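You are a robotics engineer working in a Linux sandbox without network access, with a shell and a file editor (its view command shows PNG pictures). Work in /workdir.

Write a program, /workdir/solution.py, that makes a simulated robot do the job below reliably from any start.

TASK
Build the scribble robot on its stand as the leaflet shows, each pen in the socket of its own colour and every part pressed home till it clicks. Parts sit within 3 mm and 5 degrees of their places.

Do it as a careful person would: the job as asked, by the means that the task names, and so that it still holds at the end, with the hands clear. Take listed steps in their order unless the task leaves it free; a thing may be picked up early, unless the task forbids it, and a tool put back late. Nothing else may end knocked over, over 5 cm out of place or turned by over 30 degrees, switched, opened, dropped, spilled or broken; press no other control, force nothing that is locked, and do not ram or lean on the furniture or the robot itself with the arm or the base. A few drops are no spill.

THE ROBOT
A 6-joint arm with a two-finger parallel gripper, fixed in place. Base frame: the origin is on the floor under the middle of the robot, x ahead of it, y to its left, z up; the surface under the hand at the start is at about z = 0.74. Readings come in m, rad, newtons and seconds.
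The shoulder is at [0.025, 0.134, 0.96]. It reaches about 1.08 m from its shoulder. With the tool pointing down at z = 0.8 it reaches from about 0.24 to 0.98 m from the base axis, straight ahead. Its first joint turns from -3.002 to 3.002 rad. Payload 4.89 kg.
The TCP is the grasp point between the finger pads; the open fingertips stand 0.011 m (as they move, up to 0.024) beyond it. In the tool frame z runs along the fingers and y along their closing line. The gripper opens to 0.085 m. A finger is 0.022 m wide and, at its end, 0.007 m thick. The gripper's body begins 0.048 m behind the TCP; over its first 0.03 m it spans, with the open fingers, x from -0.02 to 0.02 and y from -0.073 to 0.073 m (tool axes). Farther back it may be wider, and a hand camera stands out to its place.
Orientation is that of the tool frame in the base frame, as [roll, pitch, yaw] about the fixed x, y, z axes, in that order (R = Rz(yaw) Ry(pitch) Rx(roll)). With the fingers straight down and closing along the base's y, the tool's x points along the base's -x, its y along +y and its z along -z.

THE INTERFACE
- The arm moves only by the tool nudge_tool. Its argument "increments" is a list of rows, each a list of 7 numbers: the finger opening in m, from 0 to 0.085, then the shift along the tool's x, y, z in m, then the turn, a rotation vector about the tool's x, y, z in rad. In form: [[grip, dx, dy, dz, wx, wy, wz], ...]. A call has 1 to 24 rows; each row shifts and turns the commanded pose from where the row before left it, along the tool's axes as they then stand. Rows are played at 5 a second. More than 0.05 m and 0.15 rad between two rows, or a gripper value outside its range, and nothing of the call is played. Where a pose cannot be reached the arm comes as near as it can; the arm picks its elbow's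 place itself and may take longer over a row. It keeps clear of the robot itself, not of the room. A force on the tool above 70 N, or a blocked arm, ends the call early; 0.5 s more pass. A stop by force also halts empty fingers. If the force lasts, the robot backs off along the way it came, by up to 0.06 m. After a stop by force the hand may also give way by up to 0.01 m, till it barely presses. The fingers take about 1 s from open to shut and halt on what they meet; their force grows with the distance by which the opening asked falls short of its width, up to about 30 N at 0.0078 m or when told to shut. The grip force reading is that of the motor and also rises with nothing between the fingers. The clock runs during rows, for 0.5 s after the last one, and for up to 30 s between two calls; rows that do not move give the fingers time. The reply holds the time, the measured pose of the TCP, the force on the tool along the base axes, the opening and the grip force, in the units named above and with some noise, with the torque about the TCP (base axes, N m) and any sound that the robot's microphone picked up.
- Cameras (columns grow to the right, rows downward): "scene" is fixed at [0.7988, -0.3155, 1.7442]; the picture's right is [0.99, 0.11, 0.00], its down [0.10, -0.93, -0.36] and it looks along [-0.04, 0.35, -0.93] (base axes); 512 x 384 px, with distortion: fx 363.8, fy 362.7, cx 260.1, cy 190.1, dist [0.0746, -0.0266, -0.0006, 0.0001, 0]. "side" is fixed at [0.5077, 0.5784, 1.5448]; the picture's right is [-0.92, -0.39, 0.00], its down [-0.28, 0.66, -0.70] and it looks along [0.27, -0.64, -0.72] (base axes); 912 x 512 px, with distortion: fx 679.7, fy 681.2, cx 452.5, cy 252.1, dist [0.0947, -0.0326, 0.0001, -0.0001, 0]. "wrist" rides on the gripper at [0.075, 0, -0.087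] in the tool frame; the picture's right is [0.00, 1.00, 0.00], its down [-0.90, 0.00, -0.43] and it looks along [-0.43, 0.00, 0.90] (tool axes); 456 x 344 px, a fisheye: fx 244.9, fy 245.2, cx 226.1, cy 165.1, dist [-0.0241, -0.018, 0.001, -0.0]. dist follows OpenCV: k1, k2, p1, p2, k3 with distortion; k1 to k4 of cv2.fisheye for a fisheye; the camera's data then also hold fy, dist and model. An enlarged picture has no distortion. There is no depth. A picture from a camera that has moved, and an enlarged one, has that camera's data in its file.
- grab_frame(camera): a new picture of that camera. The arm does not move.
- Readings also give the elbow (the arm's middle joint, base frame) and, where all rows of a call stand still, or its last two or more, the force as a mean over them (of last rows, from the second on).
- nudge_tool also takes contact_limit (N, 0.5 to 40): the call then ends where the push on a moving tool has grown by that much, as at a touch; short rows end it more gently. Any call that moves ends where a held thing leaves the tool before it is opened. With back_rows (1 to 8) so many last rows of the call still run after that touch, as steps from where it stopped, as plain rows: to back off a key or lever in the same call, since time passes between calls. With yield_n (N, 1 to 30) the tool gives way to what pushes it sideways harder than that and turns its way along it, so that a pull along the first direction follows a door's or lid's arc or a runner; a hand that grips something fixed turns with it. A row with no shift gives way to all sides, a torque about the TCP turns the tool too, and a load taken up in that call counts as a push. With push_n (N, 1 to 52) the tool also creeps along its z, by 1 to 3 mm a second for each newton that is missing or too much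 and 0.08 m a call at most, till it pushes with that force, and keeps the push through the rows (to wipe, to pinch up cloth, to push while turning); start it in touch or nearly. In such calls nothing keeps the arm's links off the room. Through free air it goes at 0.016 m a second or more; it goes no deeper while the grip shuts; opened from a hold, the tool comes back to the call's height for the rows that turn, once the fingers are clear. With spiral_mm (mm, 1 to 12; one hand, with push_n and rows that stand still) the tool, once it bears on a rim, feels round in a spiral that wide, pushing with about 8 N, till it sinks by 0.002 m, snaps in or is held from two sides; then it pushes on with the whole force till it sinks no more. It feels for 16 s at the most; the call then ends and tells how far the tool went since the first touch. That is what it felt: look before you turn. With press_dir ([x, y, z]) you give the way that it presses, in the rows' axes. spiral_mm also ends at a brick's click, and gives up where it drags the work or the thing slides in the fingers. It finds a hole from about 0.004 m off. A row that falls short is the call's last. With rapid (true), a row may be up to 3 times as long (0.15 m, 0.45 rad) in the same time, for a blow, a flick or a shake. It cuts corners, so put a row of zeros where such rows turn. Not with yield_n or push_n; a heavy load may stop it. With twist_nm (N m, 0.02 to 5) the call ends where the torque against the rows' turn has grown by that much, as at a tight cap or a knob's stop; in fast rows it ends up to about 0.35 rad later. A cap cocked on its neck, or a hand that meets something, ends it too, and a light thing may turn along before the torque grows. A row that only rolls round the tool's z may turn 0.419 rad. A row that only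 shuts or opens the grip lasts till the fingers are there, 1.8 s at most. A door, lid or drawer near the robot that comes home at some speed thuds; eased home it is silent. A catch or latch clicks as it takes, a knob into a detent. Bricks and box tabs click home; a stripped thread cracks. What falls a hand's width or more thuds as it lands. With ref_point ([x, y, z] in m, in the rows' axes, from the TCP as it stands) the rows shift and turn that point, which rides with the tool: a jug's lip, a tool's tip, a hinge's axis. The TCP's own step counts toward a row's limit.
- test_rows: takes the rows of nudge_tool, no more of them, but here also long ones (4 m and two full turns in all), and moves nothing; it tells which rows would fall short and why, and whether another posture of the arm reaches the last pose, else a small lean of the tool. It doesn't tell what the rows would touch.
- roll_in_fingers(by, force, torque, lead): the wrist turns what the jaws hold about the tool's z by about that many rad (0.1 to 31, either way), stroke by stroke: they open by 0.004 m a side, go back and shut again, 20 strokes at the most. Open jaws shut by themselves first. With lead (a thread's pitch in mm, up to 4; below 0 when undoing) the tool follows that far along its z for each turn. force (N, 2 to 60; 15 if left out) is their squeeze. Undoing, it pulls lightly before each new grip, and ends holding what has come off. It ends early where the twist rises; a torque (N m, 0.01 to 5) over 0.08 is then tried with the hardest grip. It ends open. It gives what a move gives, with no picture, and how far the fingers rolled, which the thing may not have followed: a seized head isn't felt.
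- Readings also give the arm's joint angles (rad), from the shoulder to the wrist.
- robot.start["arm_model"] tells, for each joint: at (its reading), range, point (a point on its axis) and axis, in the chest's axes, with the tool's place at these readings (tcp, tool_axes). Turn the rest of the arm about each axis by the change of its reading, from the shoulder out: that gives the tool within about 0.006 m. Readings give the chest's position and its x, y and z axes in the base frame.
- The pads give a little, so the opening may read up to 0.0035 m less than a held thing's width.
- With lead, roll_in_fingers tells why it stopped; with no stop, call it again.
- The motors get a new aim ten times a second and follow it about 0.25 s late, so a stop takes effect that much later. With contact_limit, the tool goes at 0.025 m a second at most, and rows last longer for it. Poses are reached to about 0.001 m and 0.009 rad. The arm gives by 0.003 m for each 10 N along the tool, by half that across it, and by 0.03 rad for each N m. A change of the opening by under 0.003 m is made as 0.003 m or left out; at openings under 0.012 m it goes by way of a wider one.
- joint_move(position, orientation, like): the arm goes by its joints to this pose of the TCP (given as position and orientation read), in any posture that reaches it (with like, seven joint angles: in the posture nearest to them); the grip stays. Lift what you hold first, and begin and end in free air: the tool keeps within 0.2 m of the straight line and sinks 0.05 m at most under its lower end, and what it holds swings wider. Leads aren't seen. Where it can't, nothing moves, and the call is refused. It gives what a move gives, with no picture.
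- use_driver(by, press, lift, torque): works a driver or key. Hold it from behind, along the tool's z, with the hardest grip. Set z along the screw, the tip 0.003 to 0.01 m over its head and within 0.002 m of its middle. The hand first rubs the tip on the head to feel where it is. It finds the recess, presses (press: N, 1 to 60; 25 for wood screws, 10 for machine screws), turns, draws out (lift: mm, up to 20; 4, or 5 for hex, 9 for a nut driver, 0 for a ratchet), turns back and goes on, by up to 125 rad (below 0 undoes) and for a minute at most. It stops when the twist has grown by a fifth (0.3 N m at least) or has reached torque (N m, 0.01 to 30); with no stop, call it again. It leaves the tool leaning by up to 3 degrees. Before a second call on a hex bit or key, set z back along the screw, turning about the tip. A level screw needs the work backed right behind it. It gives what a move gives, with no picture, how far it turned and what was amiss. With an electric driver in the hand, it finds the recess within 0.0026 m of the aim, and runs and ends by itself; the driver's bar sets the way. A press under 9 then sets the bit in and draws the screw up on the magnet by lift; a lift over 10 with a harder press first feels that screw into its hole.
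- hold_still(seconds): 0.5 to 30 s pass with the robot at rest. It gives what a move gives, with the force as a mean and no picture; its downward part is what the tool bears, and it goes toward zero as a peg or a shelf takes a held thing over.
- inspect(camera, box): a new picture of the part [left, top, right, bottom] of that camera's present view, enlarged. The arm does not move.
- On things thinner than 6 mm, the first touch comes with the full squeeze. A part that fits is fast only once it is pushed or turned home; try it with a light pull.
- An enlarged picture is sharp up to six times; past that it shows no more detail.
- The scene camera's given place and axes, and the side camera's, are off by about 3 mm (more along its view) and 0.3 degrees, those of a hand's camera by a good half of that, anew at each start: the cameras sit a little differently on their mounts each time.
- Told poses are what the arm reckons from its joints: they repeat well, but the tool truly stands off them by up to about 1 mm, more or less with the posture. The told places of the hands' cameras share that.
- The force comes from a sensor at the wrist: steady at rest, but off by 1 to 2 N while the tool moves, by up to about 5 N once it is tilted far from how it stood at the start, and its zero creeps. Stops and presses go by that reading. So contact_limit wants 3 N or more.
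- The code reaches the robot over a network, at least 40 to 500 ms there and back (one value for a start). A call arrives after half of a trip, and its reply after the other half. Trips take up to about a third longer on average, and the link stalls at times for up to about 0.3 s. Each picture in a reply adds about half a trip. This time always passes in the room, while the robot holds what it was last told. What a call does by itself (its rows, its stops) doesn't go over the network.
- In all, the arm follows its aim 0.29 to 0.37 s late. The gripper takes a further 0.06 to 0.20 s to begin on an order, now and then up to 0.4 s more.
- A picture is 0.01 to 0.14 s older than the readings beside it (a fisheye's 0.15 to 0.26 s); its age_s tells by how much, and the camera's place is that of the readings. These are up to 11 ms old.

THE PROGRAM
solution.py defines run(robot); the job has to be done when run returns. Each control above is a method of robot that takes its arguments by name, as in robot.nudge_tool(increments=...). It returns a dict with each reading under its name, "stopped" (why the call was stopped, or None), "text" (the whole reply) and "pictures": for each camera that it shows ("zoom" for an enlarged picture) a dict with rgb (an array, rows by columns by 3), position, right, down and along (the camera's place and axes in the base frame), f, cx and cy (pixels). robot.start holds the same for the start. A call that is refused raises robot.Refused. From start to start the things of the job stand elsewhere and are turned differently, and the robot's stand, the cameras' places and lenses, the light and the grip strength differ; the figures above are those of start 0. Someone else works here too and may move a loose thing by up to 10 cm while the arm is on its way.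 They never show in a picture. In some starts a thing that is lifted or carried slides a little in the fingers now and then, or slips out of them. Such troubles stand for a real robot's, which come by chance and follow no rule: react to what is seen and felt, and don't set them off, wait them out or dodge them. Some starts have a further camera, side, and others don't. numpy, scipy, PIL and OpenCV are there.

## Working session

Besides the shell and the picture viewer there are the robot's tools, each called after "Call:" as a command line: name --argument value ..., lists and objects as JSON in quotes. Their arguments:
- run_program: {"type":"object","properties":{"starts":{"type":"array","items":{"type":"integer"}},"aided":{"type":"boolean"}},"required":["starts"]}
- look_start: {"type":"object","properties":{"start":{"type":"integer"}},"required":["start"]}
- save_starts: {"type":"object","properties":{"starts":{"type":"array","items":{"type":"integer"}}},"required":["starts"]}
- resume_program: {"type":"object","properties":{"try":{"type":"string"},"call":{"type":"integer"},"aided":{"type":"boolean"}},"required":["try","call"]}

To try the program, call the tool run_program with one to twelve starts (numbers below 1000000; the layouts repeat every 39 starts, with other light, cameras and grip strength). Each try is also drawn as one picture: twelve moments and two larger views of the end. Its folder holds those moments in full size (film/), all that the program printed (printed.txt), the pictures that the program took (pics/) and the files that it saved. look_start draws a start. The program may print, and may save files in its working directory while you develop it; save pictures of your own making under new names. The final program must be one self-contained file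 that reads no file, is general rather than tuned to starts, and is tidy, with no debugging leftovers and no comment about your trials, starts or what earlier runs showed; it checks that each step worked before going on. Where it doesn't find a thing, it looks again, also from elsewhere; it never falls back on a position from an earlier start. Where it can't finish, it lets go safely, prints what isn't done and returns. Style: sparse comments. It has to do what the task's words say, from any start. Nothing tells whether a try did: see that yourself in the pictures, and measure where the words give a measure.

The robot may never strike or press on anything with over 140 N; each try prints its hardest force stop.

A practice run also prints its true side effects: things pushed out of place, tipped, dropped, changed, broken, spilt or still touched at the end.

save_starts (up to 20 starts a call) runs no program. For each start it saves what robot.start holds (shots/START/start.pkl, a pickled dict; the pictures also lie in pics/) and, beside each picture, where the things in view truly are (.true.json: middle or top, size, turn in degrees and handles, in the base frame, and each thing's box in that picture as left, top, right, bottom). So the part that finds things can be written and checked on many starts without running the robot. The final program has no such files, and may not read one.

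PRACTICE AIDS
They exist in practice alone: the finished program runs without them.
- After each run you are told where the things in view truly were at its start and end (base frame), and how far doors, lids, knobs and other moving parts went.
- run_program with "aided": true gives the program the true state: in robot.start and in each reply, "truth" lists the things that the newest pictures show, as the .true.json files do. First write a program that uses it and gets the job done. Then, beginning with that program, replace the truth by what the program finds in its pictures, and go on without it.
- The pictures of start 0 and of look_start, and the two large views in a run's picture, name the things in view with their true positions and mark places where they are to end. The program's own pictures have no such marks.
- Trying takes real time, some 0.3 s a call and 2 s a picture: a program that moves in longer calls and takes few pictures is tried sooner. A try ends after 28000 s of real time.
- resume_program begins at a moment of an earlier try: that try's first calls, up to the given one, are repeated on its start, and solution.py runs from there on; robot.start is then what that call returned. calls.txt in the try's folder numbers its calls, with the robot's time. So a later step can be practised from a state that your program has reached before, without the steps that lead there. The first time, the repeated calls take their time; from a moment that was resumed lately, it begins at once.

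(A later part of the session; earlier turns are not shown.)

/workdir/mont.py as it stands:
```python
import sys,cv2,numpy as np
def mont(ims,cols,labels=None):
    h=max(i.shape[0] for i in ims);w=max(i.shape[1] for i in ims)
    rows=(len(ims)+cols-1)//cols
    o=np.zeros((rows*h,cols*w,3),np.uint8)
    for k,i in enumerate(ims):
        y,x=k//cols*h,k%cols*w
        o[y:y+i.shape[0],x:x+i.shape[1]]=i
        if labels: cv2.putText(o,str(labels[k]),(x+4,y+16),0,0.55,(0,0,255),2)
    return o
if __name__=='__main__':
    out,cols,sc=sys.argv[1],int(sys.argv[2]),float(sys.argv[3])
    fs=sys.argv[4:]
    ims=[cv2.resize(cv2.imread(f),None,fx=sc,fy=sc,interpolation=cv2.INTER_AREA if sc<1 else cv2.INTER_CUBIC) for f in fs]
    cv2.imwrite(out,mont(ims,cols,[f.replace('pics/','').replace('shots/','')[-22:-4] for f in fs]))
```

View /workdir/v/a.png

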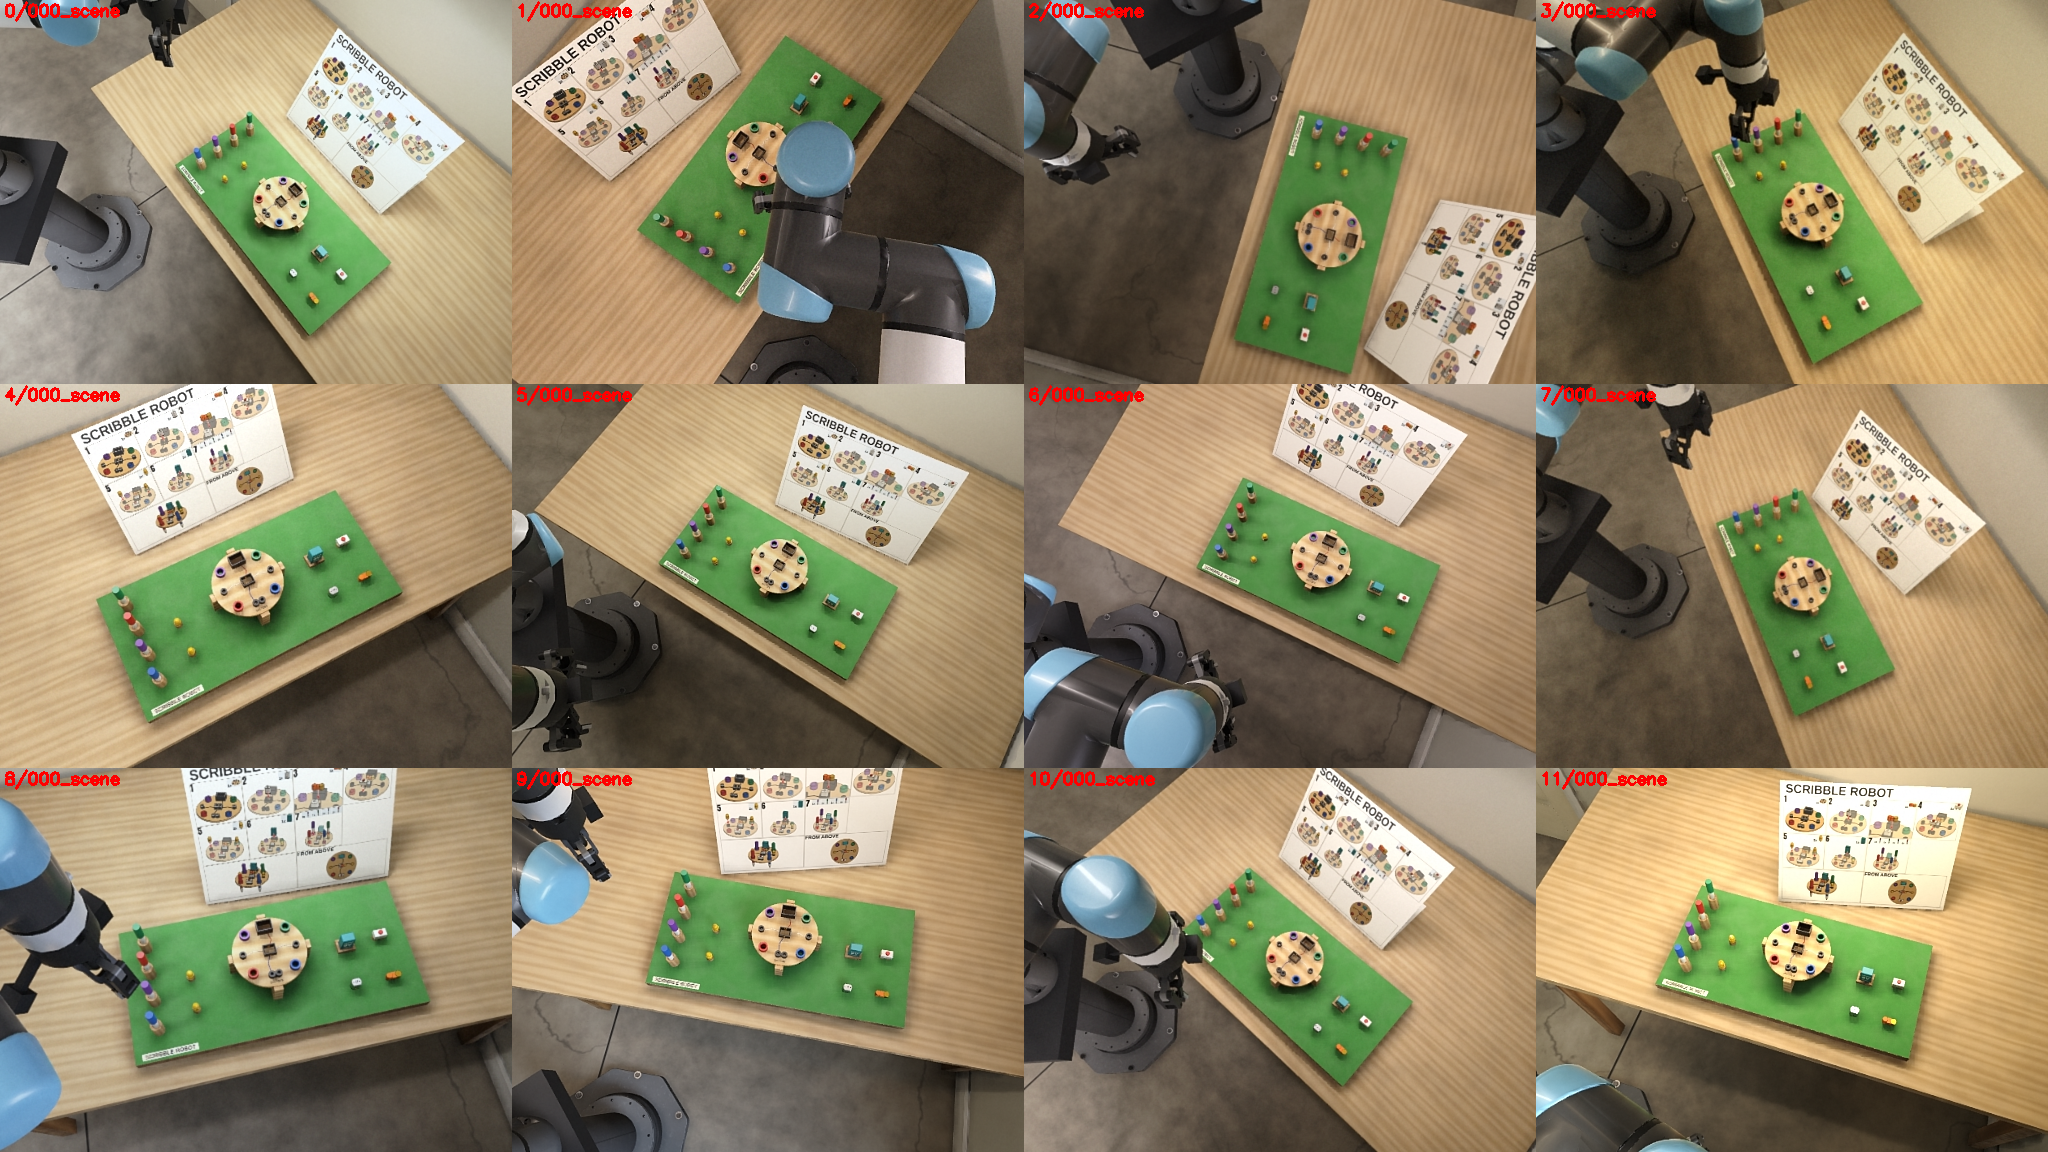

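```bash
cd /workdir; python3 -c "
import json,pickle,numpy as np
np.set_printoptions(precision=3,suppress=True,linewidth=250)
for s in range(39):
    t=json.load(open(f'shots/{s}/pics/000_scene.true.json'))['things']
    d=pickle.load(open(f'shots/{s}/start.pkl','rb'))
    c=np.array([x['centre'][:2] for x in t if x['name'].split()[0] not in ('round','scribble')])
    print(s,c[4],np.round((c-c[4])*1000).astype(int).tolist(),set(x['yaw'] for x in t), np.round(d['orientation'],2))
for s in (36,1):
  for x in json.load(open(f'shots/{s}/pics/000_scene.true.json'))['things']: print(x)
"
```

```text
0 [ 0.87 -0.17] [[-205, 368], [-290, 283], [-162, 410], [-247, 325], [0, 0], [56, -56], [67, 60], [123, 11], [-216, 244], [-166, 294]] {-45.0} [-3.14  0.   -3.14]
1 [ 0.799 -0.17 ] [[-205, 368], [-289, 283], [-162, 410], [-247, 325], [0, 0], [56, -56], [67, 60], [124, 11], [-216, 244], [-166, 294]] {-45.0} [ 3.14  0.   -3.14]
2 [ 0.834 -0.205] [[-204, 368], [-289, 283], [-162, 410], [-247, 325], [0, 0], [56, -56], [68, 60], [124, 11], [-215, 244], [-166, 293]] {-45.0} [3.14 0.   3.14]
3 [ 0.834 -0.205] [[-204, 368], [-289, 283], [-162, 410], [-247, 325], [0, 0], [56, -56], [68, 60], [124, 11], [-215, 244], [-166, 293]] {-45.0} [3.14 0.   3.14]
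4 [ 0.728 -0.17 ] [[-204, 368], [-289, 283], [-162, 410], [-247, 325], [0, 0], [56, -56], [67, 60], [124, 11], [-215, 244], [-166, 294]] {-45.0} [-3.14  0.   -3.14]
5 [ 0.799 -0.24 ] [[-205, 367], [-289, 282], [-162, 410], [-247, 325], [0, 0], [56, -56], [67, 60], [124, 10], [-216, 244], [-166, 293]] {-45.0} [ 3.14  0.   -3.14]
6 [ 0.87 -0.17] [[-205, 368], [-290, 283], [-162, 410], [-247, 325], [0, 0], [56, -56], [67, 60], [123, 11], [-216, 244], [-166, 294]] {-45.0} [-3.14  0.    3.14]
7 [ 0.87  -0.099] [[-205, 368], [-290, 283], [-162, 410], [-247, 325], [0, 0], [56, -56], [67, 60], [123, 11], [-216, 244], [-166, 293]] {-45.0} [3.14 0.   3.14]
8 [ 0.834 -0.276] [[-204, 368], [-289, 283], [-162, 410], [-247, 325], [0, 0], [56, -56], [68, 60], [124, 11], [-215, 244], [-166, 294]] {-45.0} [-3.14  0.   -3.14]
9 [ 0.799 -0.099] [[-205, 368], [-289, 283], [-162, 410], [-247, 325], [0, 0], [56, -56], [67, 60], [124, 11], [-216, 244], [-166, 293]] {-45.0} [ 3.14  0.   -3.14]
10 [ 0.799 -0.17 ] [[-205, 368], [-289, 283], [-162, 410], [-247, 325], [0, 0], [56, -56], [67, 60], [124, 11], [-216, 244], [-166, 294]] {-45.0} [-3.14  0.   -3.14]
11 [ 0.834 -0.205] [[-204, 368], [-289, 283], [-162, 410], [-247, 325], [0, 0], [56, -56], [68, 60], [124, 11], [-215, 244], [-166, 293]] {-45.0} [-3.14  0.    3.14]
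12 [ 0.834 -0.276] [[-204, 368], [-289, 283], [-162, 410], [-247, 325], [0, 0], [56, -56], [68, 60], [124, 11], [-215, 244], [-166, 294]] {-45.0} [ 3.14  0.   -3.14]
13 [ 0.834 -0.276] [[-204, 368], [-289, 283], [-162, 410], [-247, 325], [0, 0], [56, -56], [68, 60], [124, 11], [-215, 244], [-166, 294]] {-45.0} [-3.14  0.    3.14]
14 [ 0.87  -0.311] [[-205, 367], [-290, 283], [-162, 410], [-247, 325], [0, 0], [56, -56], [67, 60], [123, 10], [-216, 244], [-166, 293]] {-45.0} [3.14 0.   3.14]
15 [ 0.87 -0.17] [[-205, 368], [-290, 283], [-162, 410], [-247, 325], [0, 0], [56, -56], [67, 60], [123, 11], [-216, 244], [-166, 294]] {-45.0} [3.14 0.   3.14]
16 [ 0.834 -0.134] [[-204, 367], [-289, 282], [-162, 410], [-247, 325], [0, 0], [56, -56], [68, 60], [124, 10], [-215, 244], [-166, 293]] {-45.0} [ 3.14  0.   -3.14]
17 [ 0.834 -0.276] [[-204, 368], [-289, 283], [-162, 410], [-247, 325], [0, 0], [56, -56], [68, 60], [124, 11], [-215, 244], [-166, 294]] {-45.0} [-3.14  0.   -3.14]
18 [ 0.834 -0.205] [[-204, 368], [-289, 283], [-162, 410], [-247, 325], [0, 0], [56, -56], [68, 60], [124, 11], [-215, 244], [-166, 293]] {-45.0} [-3.14 -0.    3.14]
19 [ 0.87 -0.24] [[-205, 367], [-290, 282], [-162, 410], [-247, 325], [0, 0], [56, -56], [67, 60], [123, 10], [-216, 244], [-166, 293]] {-45.0} [3.14 0.   3.14]
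20 [ 0.834 -0.134] [[-204, 367], [-289, 282], [-162, 410], [-247, 325], [0, 0], [56, -56], [68, 60], [124, 10], [-215, 244], [-166, 293]] {-45.0} [-3.14  0.   -3.14]
21 [ 0.834 -0.205] [[-204, 368], [-289, 283], [-162, 410], [-247, 325], [0, 0], [56, -56], [68, 60], [124, 11], [-215, 244], [-166, 293]] {-45.0} [-3.14 -0.   -3.14]
22 [ 0.799 -0.17 ] [[-205, 368], [-289, 283], [-162, 410], [-247, 325], [0, 0], [56, -56], [67, 60], [124, 11], [-216, 244], [-166, 294]] {-45.0} [-3.14  0.   -3.14]
23 [ 0.87  -0.311] [[-205, 367], [-290, 283], [-162, 410], [-247, 325], [0, 0], [56, -56], [67, 60], [123, 10], [-216, 244], [-166, 293]] {-45.0} [-3.14  0.    3.14]
24 [ 0.728 -0.17 ] [[-204, 368], [-289, 283], [-162, 410], [-247, 325], [0, 0], [56, -56], [67, 60], [124, 11], [-215, 244], [-166, 294]] {-45.0} [ 3.14  0.   -3.14]
25 [ 0.834 -0.134] [[-204, 367], [-289, 282], [-162, 410], [-247, 325], [0, 0], [56, -56], [68, 60], [124, 10], [-215, 244], [-166, 293]] {-45.0} [ 3.14 -0.   -3.14]
26 [ 0.799 -0.24 ] [[-205, 367], [-289, 282], [-162, 410], [-247, 325], [0, 0], [56, -56], [67, 60], [124, 10], [-216, 244], [-166, 293]] {-45.0} [ 3.14  0.   -3.14]
27 [ 0.834 -0.205] [[-204, 368], [-289, 283], [-162, 410], [-247, 325], [0, 0], [56, -56], [68, 60], [124, 11], [-215, 244], [-166, 293]] {-48.0, -45.0} [-3.14  0.   -3.14]
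28 [ 0.905 -0.134] [[-205, 367], [-289, 282], [-162, 410], [-247, 325], [0, 0], [56, -56], [67, 60], [124, 10], [-216, 244], [-166, 293]] {-45.0} [-3.14  0.   -3.14]
29 [ 0.764 -0.276] [[-205, 368], [-290, 283], [-162, 410], [-247, 325], [0, 0], [56, -56], [67, 60], [123, 11], [-216, 244], [-166, 294]] {-45.0} [3.14 0.   3.14]
30 [ 0.834 -0.276] [[-204, 368], [-289, 283], [-162, 410], [-247, 325], [0, 0], [56, -56], [68, 60], [124, 11], [-215, 244], [-166, 294]] {-45.0} [ 3.14 -0.   -3.14]
31 [ 0.799 -0.24 ] [[-205, 367], [-289, 282], [-162, 410], [-247, 325], [0, 0], [56, -56], [67, 60], [124, 10], [-216, 244], [-166, 293]] {-45.0} [ 3.14  0.   -3.14]
32 [ 0.87 -0.24] [[-205, 367], [-290, 282], [-162, 410], [-247, 325], [0, 0], [56, -56], [67, 60], [123, 10], [-216, 244], [-166, 293]] {-45.0} [-3.14  0.    3.14]
33 [ 0.764 -0.205] [[-205, 368], [-290, 283], [-162, 410], [-247, 325], [0, 0], [56, -56], [67, 60], [123, 11], [-216, 244], [-166, 293]] {-45.0} [3.14 0.   3.14]
34 [ 0.764 -0.134] [[-205, 367], [-290, 282], [-162, 410], [-247, 325], [0, 0], [56, -56], [67, 60], [123, 10], [-216, 244], [-166, 293]] {-45.0} [ 3.14  0.   -3.14]
35 [ 0.799 -0.24 ] [[-205, 367], [-289, 282], [-162, 410], [-247, 325], [0, 0], [56, -56], [67, 60], [124, 10], [-216, 244], [-166, 293]] {-45.0} [3.14 0.   3.14]
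36 [ 0.728 -0.24 ] [[-204, 367], [-289, 282], [-162, 410], [-247, 325], [0, 0], [56, -56], [67, 60], [124, 10], [-215, 244], [-166, 293]] {-54.0, -45.0} [3.14 0.   3.14]
37 [ 0.87  -0.099] [[-205, 368], [-290, 283], [-162, 410], [-247, 325], [0, 0], [56, -56], [67, 60], [123, 11], [-216, 244], [-166, 293]] {-45.0} [-3.14  0.   -3.14]
38 [ 0.834 -0.205] [[-204, 368], [-289, 283], [-162, 410], [-247, 325], [0, 0], [56, -56], [68, 60], [124, 11], [-215, 244], [-166, 293]] {-45.0} [3.14 0.   3.14]
{'name': 'red felt pen', 'centre': [0.524, 0.127, 0.819], 'size': [0.016, 0.016, 0.108], 'yaw': -45.0, 'tilt': 1, 'foot_top_z': [0.765, 0.873], 'box': [330, 184, 339, 193]}
{'name': 'blue felt pen', 'centre': [0.439, 0.042, 0.819], 'size': [0.016, 0.016, 0.108], 'yaw': -45.0, 'tilt': 0, 'foot_top_z': [0.765, 0.873], 'box': [306, 146, 314, 156]}
{'name': 'green felt pen', 'centre': [0.566, 0.17, 0.819], 'size': [0.016, 0.016, 0.108], 'yaw': -45.0, 'tilt': 1, 'foot_top_z': [0.765, 0.873], 'box': [342, 205, 352, 212]}
{'name': 'purple felt pen', 'centre': [0.481, 0.085, 0.819], 'size': [0.016, 0.016, 0.108], 'yaw': -45.0, 'tilt': 0, 'foot_top_z': [0.765, 0.873], 'box': [318, 165, 327, 175]}
{'name': 'shaker motor', 'centre': [0.728, -0.24, 0.782], 'size': [0.02, 0.015, 0.034], 'yaw': -45.0, 'tilt': 0, 'foot_top_z': [0.765, 0.799], 'box': [179, 230, 188, 237]}
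{'name': 'off-centre weight', 'centre': [0.784, -0.296, 0.781], 'size': [0.03, 0.013, 0.012], 'yaw': -45.0, 'tilt': 0, 'foot_top_z': [0.775, 0.787], 'box': [152, 244, 163, 252]}
{'name': 'teal block battery', 'centre': [0.795, -0.18, 0.789], 'size': [0.026, 0.017, 0.048], 'yaw': -45.0, 'tilt': 0, 'foot_top_z': [0.765, 0.813], 'box': [191, 257, 205, 268]}
{'name': 'plug-in switch', 'centre': [0.852, -0.23, 0.78], 'size': [0.026, 0.016, 0.027], 'yaw': -45.0, 'tilt': 0, 'foot_top_z': [0.766, 0.793], 'box': [169, 273, 181, 284]}
{'name': 'plug-in lamp', 'centre': [0.513, 0.004, 0.783], 'size': [0.014, 0.014, 0.032], 'yaw': -45.0, 'tilt': 0, 'foot_top_z': [0.766, 0.799], 'box': [286, 175, 291, 180]}
{'name': 'plug-in lamp', 'centre': [0.562, 0.053, 0.783], 'size': [0.014, 0.014, 0.032], 'yaw': -45.0, 'tilt': 0, 'foot_top_z': [0.766, 0.799], 'box': [299, 197, 305, 202]}
{'name': 'round deck', 'centre': [0.679, -0.064, 0.829], 'size': [0.15, 0.15, 0.03], 'yaw': -45.0, 'tilt': 0, 'foot_top_z': [0.814, 0.844], 'box': [222, 209, 279, 258]}
{'name': 'scribble robot board', 'centre': [0.672, -0.071, 0.782], 'size': [0.6, 0.29, 0.084], 'yaw': -45.0, 'tilt': 0, 'foot_top_z': [0.74, 0.824], 'box': [128, 129, 369, 333]}
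{'name': 'scribble robot leaflet', 'centre': [0.828, 0.216, 0.873], 'size': [0.42, 0.193, 0.265], 'yaw': -54.0, 'tilt': 0, 'foot_top_z': [0.74, 1.005], 'box': [253, 245, 452, 383]}
{'name': 'red felt pen', 'centre': [0.594, 0.198, 0.819], 'size': [0.016, 0.016, 0.108], 'yaw': -45.0, 'tilt': 1, 'foot_top_z': [0.765, 0.873], 'box': [164, 230, 176, 240]}
{'name': 'blue felt pen', 'centre': [0.51, 0.113, 0.819], 'size': [0.016, 0.016, 0.108], 'yaw': -45.0, 'tilt': 0, 'foot_top_z': [0.765, 0.873], 'box': [211, 263, 220, 271]}
{'name': 'green felt pen', 'centre': [0.637, 0.24, 0.819], 'size': [0.016, 0.016, 0.108], 'yaw': -45.0, 'tilt': 1, 'foot_top_z': [0.765, 0.873], 'box': [141, 213, 155, 223]}
{'name': 'purple felt pen', 'centre': [0.552, 0.155, 0.819], 'size': [0.016, 0.016, 0.108], 'yaw': -45.0, 'tilt': 0, 'foot_top_z': [0.765, 0.873], 'box': [187, 246, 198, 255]}
{'name': 'shaker motor', 'centre': [0.799, -0.17, 0.782], 'size': [0.02, 0.015, 0.034], 'yaw': -45.0, 'tilt': 0, 'foot_top_z': [0.765, 0.799]}
{'name': 'off-centre weight', 'centre': [0.855, -0.226, 0.781], 'size': [0.03, 0.013, 0.012], 'yaw': -45.0, 'tilt': 0, 'foot_top_z': [0.775, 0.787], 'box': [331, 94, 341, 107]}
{'name': 'teal block battery', 'centre': [0.866, -0.11, 0.789], 'size': [0.026, 0.017, 0.048], 'yaw': -45.0, 'tilt': 0, 'foot_top_z': [0.765, 0.813], 'box': [281, 93, 294, 112]}
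{'name': 'plug-in switch', 'centre': [0.923, -0.159, 0.78], 'size': [0.026, 0.016, 0.027], 'yaw': -45.0, 'tilt': 0, 'foot_top_z': [0.766, 0.793], 'box': [298, 72, 309, 85]}
{'name': 'plug-in lamp', 'centre': [0.583, 0.074, 0.783], 'size': [0.014, 0.014, 0.032], 'yaw': -45.0, 'tilt': 0, 'foot_top_z': [0.766, 0.799], 'box': [227, 229, 233, 235]}
{'name': 'plug-in lamp', 'centre': [0.633, 0.124, 0.783], 'size': [0.014, 0.014, 0.032], 'yaw': -45.0, 'tilt': 0, 'foot_top_z': [0.766, 0.799], 'box': [203, 212, 209, 218]}
{'name': 'round deck', 'centre': [0.75, 0.007, 0.829], 'size': [0.15, 0.15, 0.03], 'yaw': -45.0, 'tilt': 0, 'foot_top_z': [0.814, 0.844], 'box': [214, 122, 274, 186]}
{'name': 'scribble robot board', 'centre': [0.742, 0.0, 0.782], 'size': [0.6, 0.29, 0.084], 'yaw': -45.0, 'tilt': 0, 'foot_top_z': [0.74, 0.824], 'box': [124, 34, 371, 304]}
```

Call:
look_start --start 36

```text
time_s: 0.0
position: [0.638, -0.0713, 1.0824]
orientation: [3.141, 0.0, 3.142]
contact_force: [0.0, 0.0, 0.0]
moment: [0.0, 0.0, 0.0]
finger_gap: 0.0853
finger_force: 0.0
joint angles: [-0.354, 0.185, 0.0, 1.522, 1.707, 1.571, -0.356]
elbow: [0.1359, -0.0211, 1.3782]
chest position: [-0.0, 0.0001, 0.9599]
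chest axes: [[1.0, 0.0, 0.0], [0.0, 1.0, 0.0], [0.0, 0.0, 1.0]]
pictures: runs/003_start36/pics/000_scene.png, runs/003_start36/pics/000_wrist.png, runs/003_start36/pics/000_side.png
```

View /workdir/runs/003_start36/pics/000_side.png

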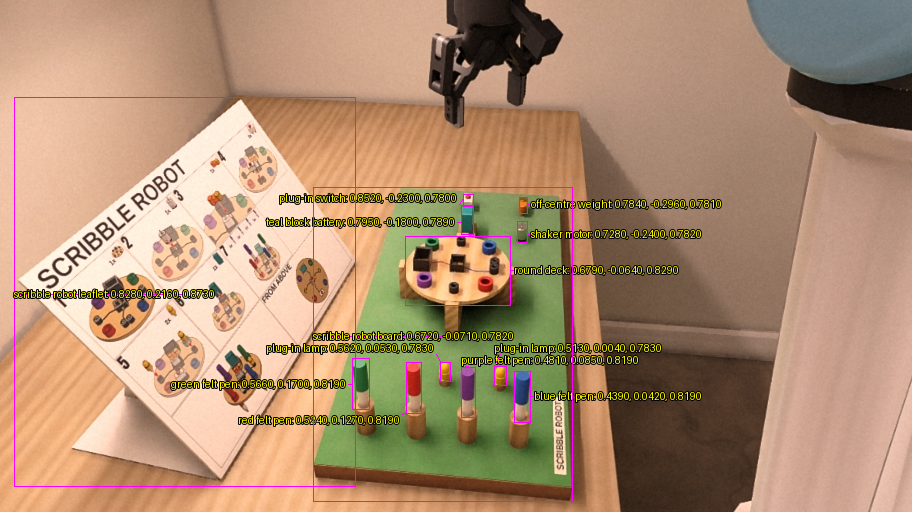

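```bash
cd /workdir; cat > solution.py <<'E'
import numpy as np, pickle
def run(robot):
    print(robot.start.keys())
    print([m for m in dir(robot) if not m.startswith('_')])
    for cam,box in [('scene',[280,20,470,220]),('scene',[300,40,400,130]),('scene',[360,90,460,180]),('scene',[290,80,390,170]),('scene',[330,120,420,210]),('side',[335,230,475,350]),('side',[330,170,450,250]),('side',[380,350,560,490]),('scene',[240,165,320,240]),('scene',[280,235,360,310])]:
        r=robot.inspect(camera=cam,box=box)
        print(r['text'], {k:{a:(b if a!='rgb' else b.shape) for a,b in p.items()} for k,p in r['pictures'].items()})
    r=robot.inspect(camera='wrist',box=[100,100,240,240])
    print(r['text'], {k:{a:(b if a!='rgb' else b.shape) for a,b in p.items()} for k,p in r['pictures'].items()})
    r=robot.nudge_tool(increments=[[0.085,0,0,0.01,0,0,0]])
    print(r['text'],r.keys(),r['pictures'].keys())
E
```

```text
(no output)
```

Call:
run_program --starts '[0]'

```text
start 0: the program ran to its end; ended at 2 s after 12 calls; force stops 0; side effects: none; picture: runs/004_start0/film.png
truly, at the start (base frame, m): red felt pen middle [0.665, 0.198, 0.819], turned -45.0 degrees; blue felt pen middle [0.58, 0.113, 0.819], turned -45.0 degrees; green felt pen middle [0.708, 0.24, 0.819], turned -45.0 degrees; purple felt pen middle [0.623, 0.155, 0.819], turned -45.0 degrees; shaker motor middle [0.87, -0.17, 0.782], turned -45.0 degrees; off-centre weight middle [0.926, -0.226, 0.781], turned -45.0 degrees; teal block battery middle [0.937, -0.11, 0.789], turned -45.0 degrees; plug-in switch middle [0.993, -0.159, 0.78], turned -45.0 degrees; plug-in lamp middle [0.654, 0.074, 0.783], turned -45.0 degrees; plug-in lamp middle [0.704, 0.124, 0.783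], turned -45.0 degrees
truly, at the end (base frame, m): red felt pen middle [0.665, 0.198, 0.819], turned -45.0 degrees; blue felt pen middle [0.58, 0.113, 0.819], turned -45.0 degrees; green felt pen middle [0.708, 0.24, 0.819], turned -45.0 degrees; purple felt pen middle [0.623, 0.155, 0.819], turned -45.0 degrees; shaker motor middle [0.87, -0.17, 0.782], turned -45.0 degrees; off-centre weight middle [0.926, -0.226, 0.781], turned -45.0 degrees; teal block battery middle [0.937, -0.11, 0.789], turned -45.0 degrees; plug-in switch middle [0.993, -0.159, 0.78], turned -45.0 degrees; plug-in lamp middle [0.654, 0.074, 0.783], turned -45.0 degrees; plug-in lamp middle [0.704, 0.124, 0.783], turned -45.0 degrees
 array([0.5077, 0.5784, 1.5448]), 'right': array([-0.9194, -0.3933,  0.    ]), 'down': array([-0.2822,  0.6597, -0.6966]), 'along': array([ 0.2739, -0.6405, -0.7175]), 'f': 2923.0, 'cx': 659.4, 'cy': 94.6, 'age_s': 0.018, 'rgb': (514, 912, 3)}}
6.44 times; it has an f, cx and cy of its own {'zoom': {'position': array([0.5077, 0.5784, 1.5448]), 'right': array([-0.9194, -0.3933,  0.    ]), 'down': array([-0.2822,  0.6597, -0.6966]), 'along': array([ 0.2739, -0.6405, -0.7175]), 'f': 4378.6, 'cx': 857.3, 'cy': 527.2, 'age_s': 0.038, 'rgb': (514, 912, 3)}}
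3.74 times; it has an f, cx and cy of its own {'zoom': {'position': array([0.5077, 0.5784, 1.5448]), 'right': array([-0.9194, -0.3933,  0.    ]), 'down': array([-0.2822,  0.6597, -0.6966]), 'along': array([ 0.2739, -0.6405, -0.7175]), 'f': 2540.1, 'cx': 391.0, 'cy': -363.7, 'age_s': 0.035, 'rgb': (514, 912, 3)}}
5.11 times; it has an f, cx and cy of its own {'zoom': {'position': array([ 0.7988, -0.3155,  1.7442]), 'right': array([0.9939, 0.1102, 0.    ]), 'down': array([ 0.103 , -0.929 , -0.3554]), 'along': array([-0.0392,  0.3532, -0.9347]), 'f': 1858.6, 'cx': 154.5, 'cy': 128.5, 'age_s': 0.023, 'rgb': (384, 512, 3)}}
5.15 times; it has an f, cx and cy of its own {'zoom': {'position': array([ 0.7988, -0.3155,  1.7442]), 'right': array([0.9939, 0.1102, 0.    ]), 'down': array([ 0.103 , -0.929 , -0.3554]), 'along': array([-0.0392,  0.3532, -0.9347]), 'f': 1872.6, 'cx': -50.3, 'cy': -230.7, 'age_s': 0.033, 'rgb': (384, 512, 3)}}
2.83 times; it has an f, cx and cy of its own {'zoom': {'position': array([0.4603, 0.2624, 1.1713]), 'right': array([-0.0017,  1.    ,  0.    ]), 'down': array([0.9024, 0.0015, 0.4309]), 'along': array([ 4.309e-01,  8.000e-04, -9.024e-01]), 'f': 693.9, 'cx': 414.0, 'cy': 210.8, 'age_s': 0.246, 'rgb': (456, 456, 3)}}
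time_s: 2.2
position: [0.5357, 0.2615, 1.0744]
orientation: [-3.141, 0.0, -3.141]
contact_force: [0.0, 0.6, 0.4]
moment: [-0.09, 0.0, 0.0]
finger_gap: 0.0851
finger_force: 0.1
joint angles: [0.253, 0.094, 0.0, 1.648, 1.742, 1.571, 0.253]
elbow: [0.097, 0.017, 1.3831]
joints allow a turn about the tool's z of: [2.793, -3.316]
chest position: [-0.0, 0.0002, 0.9599]
chest axes: [[1.0, 0.0, 0.0], [0.0, 1.0, 0.0], [0.0, 0.0, 1.0]] dict_keys(['stopped', 'text', 'time_s', 'position', 'orientation', 'contact_force', 'moment', 'finger_gap', 'finger_force', 'joint angles', 'elbow', "joints allow a turn about the tool's z of", 'chest position', 'chest axes', 'pictures']) dict_keys([])
```

```bash
cd /workdir; ls runs/004_start0 runs/004_start0/pics; head -c 1500 runs/004_start0/printed.txt; cat runs/004_start0/calls.txt; python3 mont.py v/a.png 3 1.3 runs/004_start0/pics/00[1-5]_*.png; python3 mont.py v/b.png 2 1 runs/004_start0/pics/00[6-9]_*.png runs/004_start0/pics/01*.png
```

```text
runs/004_start0:
calls.txt
film
film.png
pics
printed.txt
solution.py

runs/004_start0/pics:
000_scene.json
000_scene.png
000_side.json
000_side.png
000_wrist.json
000_wrist.png
001_zoom.json
001_zoom.png
002_zoom.json
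002_zoom.png
003_zoom.json
003_zoom.png
004_zoom.json
004_zoom.png
005_zoom.json
005_zoom.png
006_zoom.json
006_zoom.png
007_zoom.json
007_zoom.png
008_zoom.json
008_zoom.png
009_zoom.json
009_zoom.png
010_zoom.json
010_zoom.png
011_zoom.json
011_zoom.png
dict_keys(['stopped', 'text', 'time_s', 'position', 'orientation', 'contact_force', 'moment', 'finger_gap', 'finger_force', 'joint angles', 'elbow', 'chest position', 'chest axes', 'pictures', 'arm_model'])
['Refused', 'start']
1.94 times; it has an f, cx and cy of its own {'zoom': {'position': array([ 0.7988, -0.3155,  1.7442]), 'right': array([0.9939, 0.1102, 0.    ]), 'down': array([ 0.103 , -0.929 , -0.3554]), 'along': array([-0.0392,  0.3532, -0.9347]), 'f': 705.8, 'cx': 37.7, 'cy': 325.7, 'age_s': 0.02, 'rgb': (384, 512, 3)}}
4.31 times; it has an f, cx and cy of its own {'zoom': {'position': array([ 0.7988, -0.3155,  1.7442]), 'right': array([0.9939, 0.1102, 0.    ]), 'down': array([ 0.103 , -0.929 , -0.3554]), 'along': array([-0.0392,  0.3532, -0.9347]), 'f': 1569.1, 'cx': -127.1, 'cy': 640.7, 'age_s': 0.03, 'rgb': (384, 512, 3)}}
4.29 times; it has an f, cx and cy of its own {'zoom': {'position': array([ 0.7988, -0.3155,  1.7442]), 'right': array([0.9939, 0.1102, 0.    ]), 'down': array([ 0.103 , -0.929 , -0.3554]), 'along': array([-0.0392,  0.3532, -0.9347]), 'f': 1562.2, 'cx': -377.2, 'cy': 426.2, 'age_s': 0.017, 'rgb': (384, 512, 3)}}
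4.28 times; it has an f, cx and cy of its own {'zoom': {'position': array([ 0.7988, -0.3155,  1.7442]), 'right': array([0.9939, 0.1102, 0.    ]), 'down': array([ 0.103 , -0.929 , -0.3554]), 'along': array([-0.0392,  0.3532, -0.9347]), 'f': 1557.9, 'cx': -83.1, 'cy': 469.3, 'age_s': 0.027, 'rgb': (384, 512, 3)}}
4.28 times; it has an 1 0.1 s inspect
2 0.2 s inspect
3 0.3 s inspect
4 0.4 s inspect
5 0.6 s inspect
6 0.7 s inspect
7 0.8 s inspect
8 0.9 s inspect
9 1.1 s inspect
10 1.2 s inspect
11 1.3 s inspect
12 2.2 s nudge_tool
```

View /workdir/v/a.png

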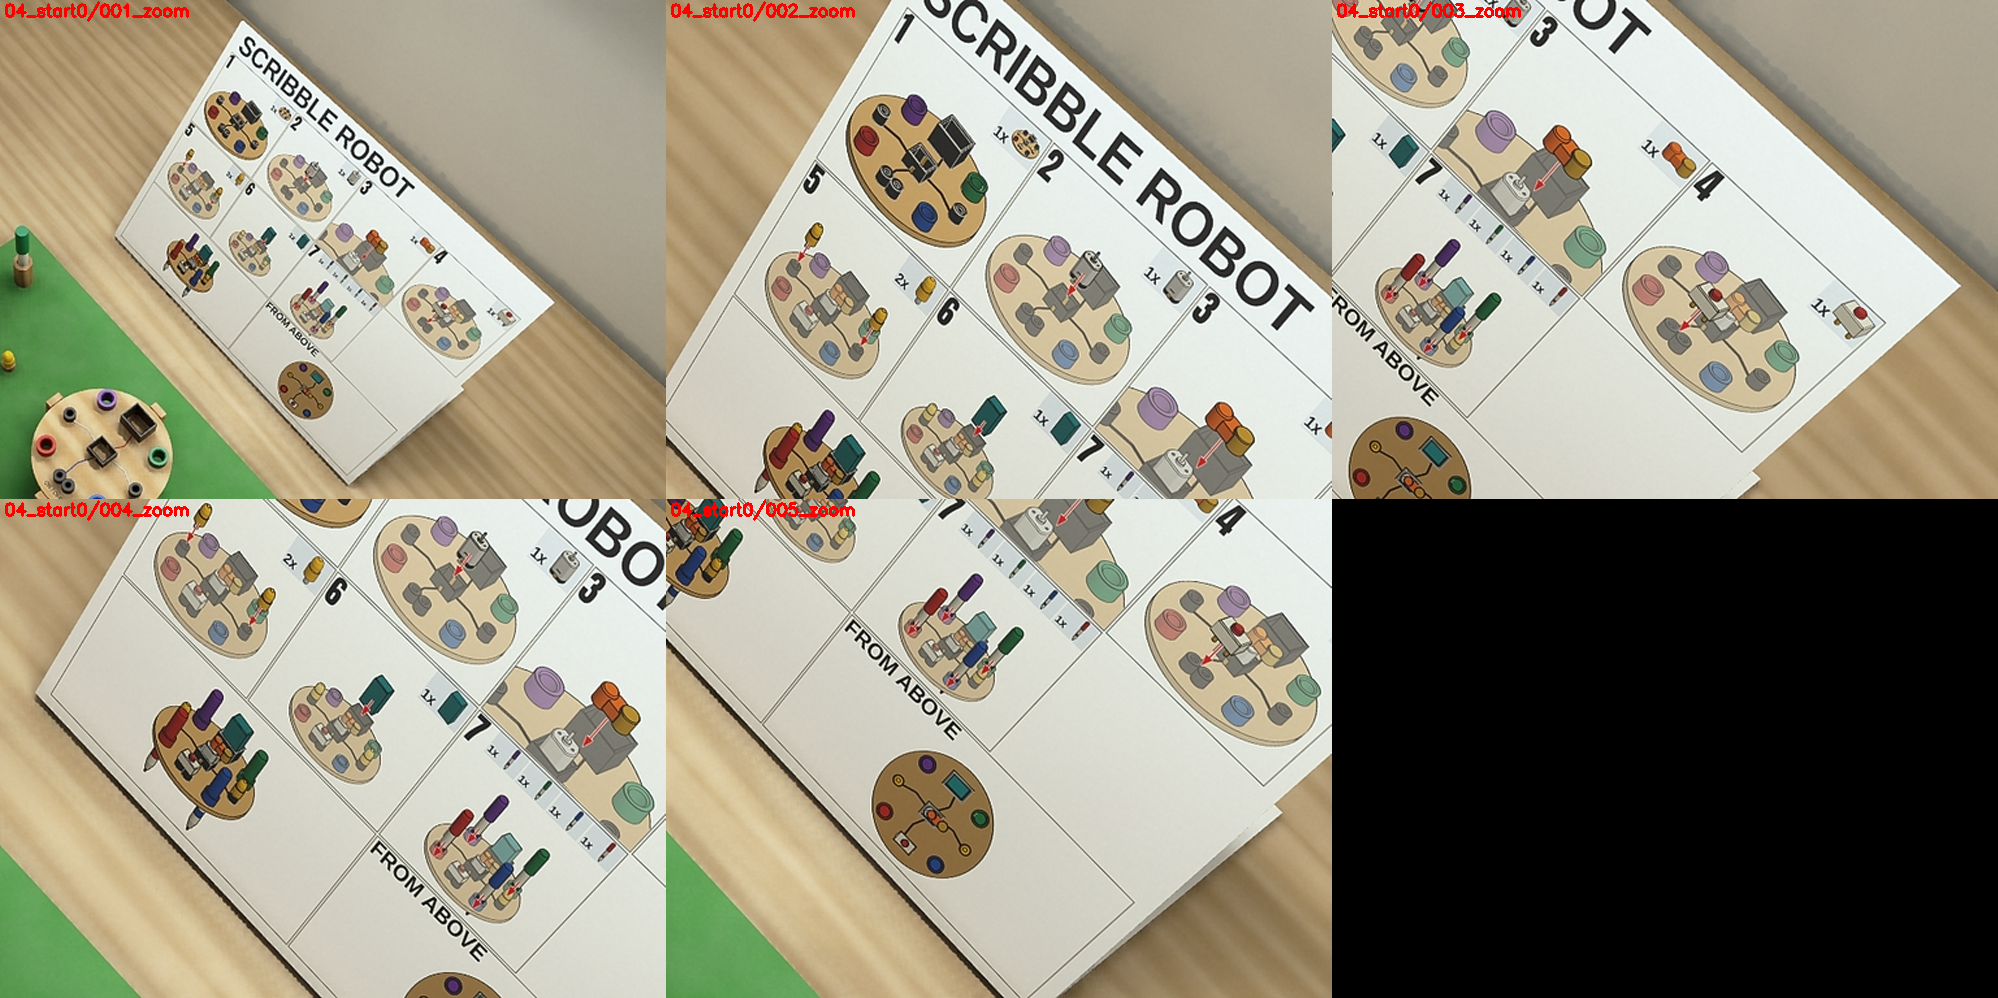

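View /workdir/v/b.png

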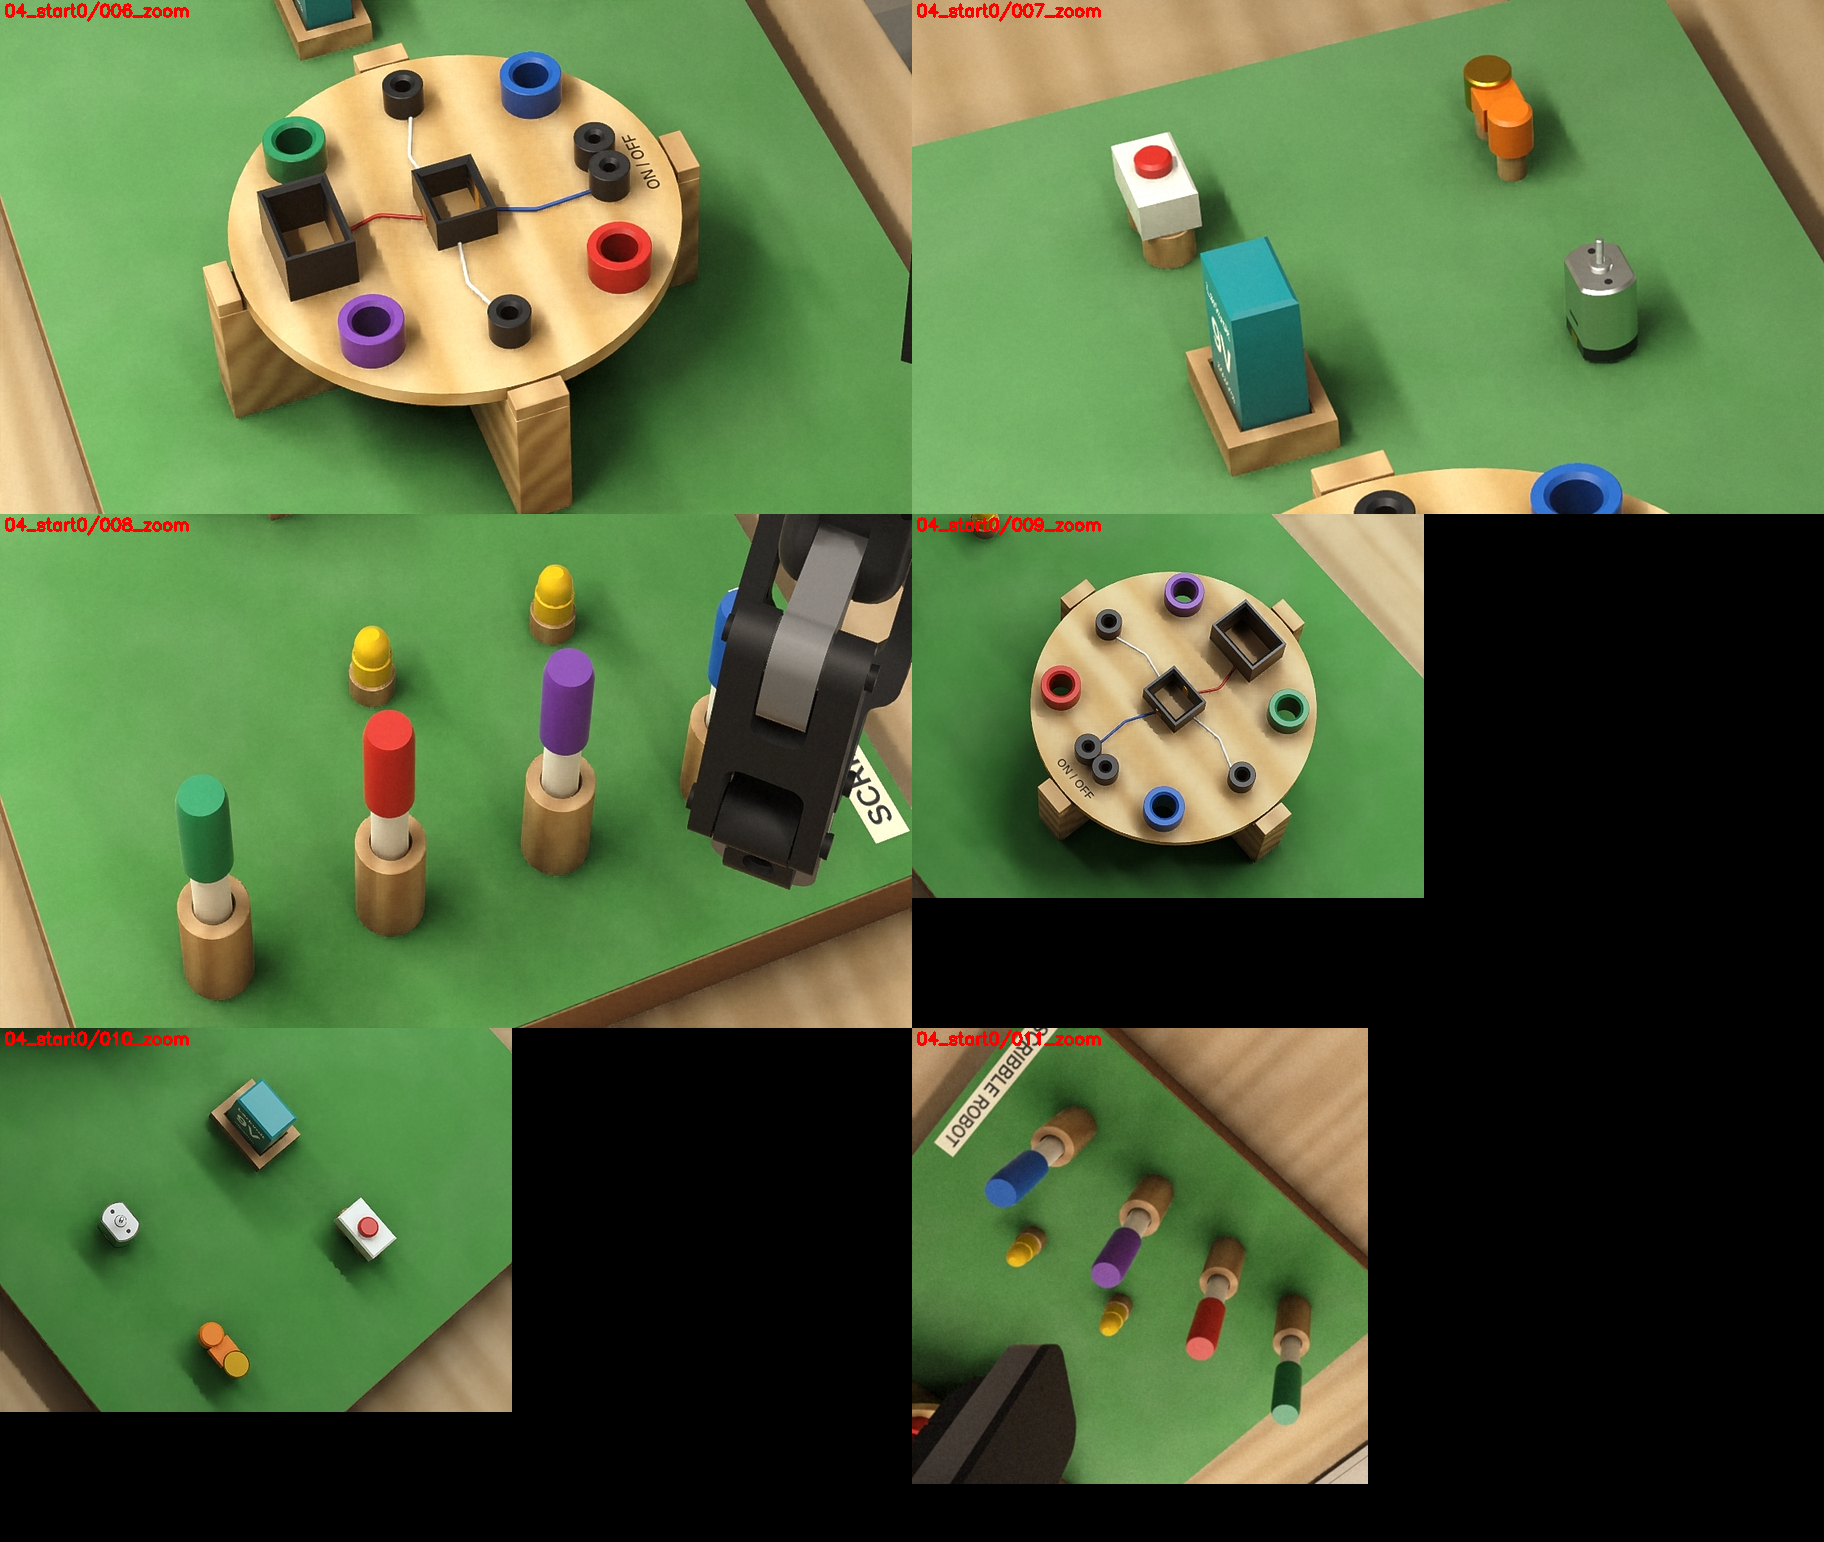

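```bash
cd /workdir; cat > ortho0.py <<'E'
import json,pickle,numpy as np,cv2
from mont import mont
def proj(c,P):
    R=np.array([c['right'],c['down'],c['along']]);q=(P-c['position'])@R.T
    x,y=q[...,0]/q[...,2],q[...,1]/q[...,2]
    k1,k2,p1,p2,k3=c['dist'];r2=x*x+y*y;s=1+k1*r2+k2*r2*r2+k3*r2**3
    return c['f']*(x*s+2*p1*x*y+p2*(r2+2*x*x))+c['cx'],c['fy']*(y*s+p1*(r2+2*y*y)+2*p2*x*y)+c['cy']
ims=[]
u=np.array([1,-1,0])/2**.5;v=np.array([1,1,0])/2**.5
for s in range(39):
    t=json.load(open(f'shots/{s}/pics/000_scene.true.json'))['things']
    d=pickle.load(open(f'shots/{s}/start.pkl','rb'))
    o=np.array(t[4]['centre'])-.16*u+.09*v;o[2]=.80
    a,b=np.meshgrid(np.arange(-.33,.33,.002),np.arange(.22,-.18,-.002))
    P=o+a[...,None]*u+b[...,None]*v
    c=d['pictures']['scene'];x,y=proj(c,P)
    ims.append(cv2.remap(c['rgb'][...,::-1].copy(),x.astype('f4'),y.astype('f4'),cv2.INTER_CUBIC))
    w=d['pictures']['wrist']
    from scipy.spatial.transform import Rotation as Ro
    R=Ro.from_euler('xyz',d['orientation']).as_matrix()
    if s<6: print(np.round(R.T@(w['position']-d['position']),4),np.round(R.T@w['along'],4),w['cx'],w['cy'],w['dist'],d['arm_model']['point'][0],c['f'])
cv2.imwrite('v/a.png',mont(ims,6,list(range(39))))
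E
python3 ortho0.py
```

```text
[ 0.0753  0.001  -0.0871] [-0.4309  0.0011  0.9024] 226.1 165.1 [-0.0241 -0.018   0.001  -0.    ] [0.06, 0.0, 0.0] 363.8
[ 0.0751  0.0011 -0.0873] [-4.307e-01 -4.000e-04  9.026e-01] 226.1 165.1 [-0.0241 -0.018   0.001  -0.    ] [0.06, 0.0, 0.0] 437.0
[ 0.0754  0.0008 -0.0869] [-0.4295 -0.0016  0.903 ] 226.1 165.1 [-0.0241 -0.018   0.001  -0.    ] [0.06, 0.0, 0.0] 419.6
[ 0.0759 -0.0002 -0.0873] [-4.289e-01 -4.000e-04  9.034e-01] 226.1 165.1 [-0.0241 -0.018   0.001  -0.    ] [0.06, 0.0, 0.0] 405.7
[ 0.0761  0.0001 -0.087 ] [-4.297e-01 -7.000e-04  9.030e-01] 226.1 165.1 [-0.0241 -0.018   0.001  -0.    ] [0.06, 0.0, 0.0] 513.1
[ 0.0761 -0.0005 -0.0868] [-4.294e-01  1.000e-04  9.031e-01] 226.1 165.1 [-0.0241 -0.018   0.001  -0.    ] [0.06, 0.0, 0.0] 405.9
```

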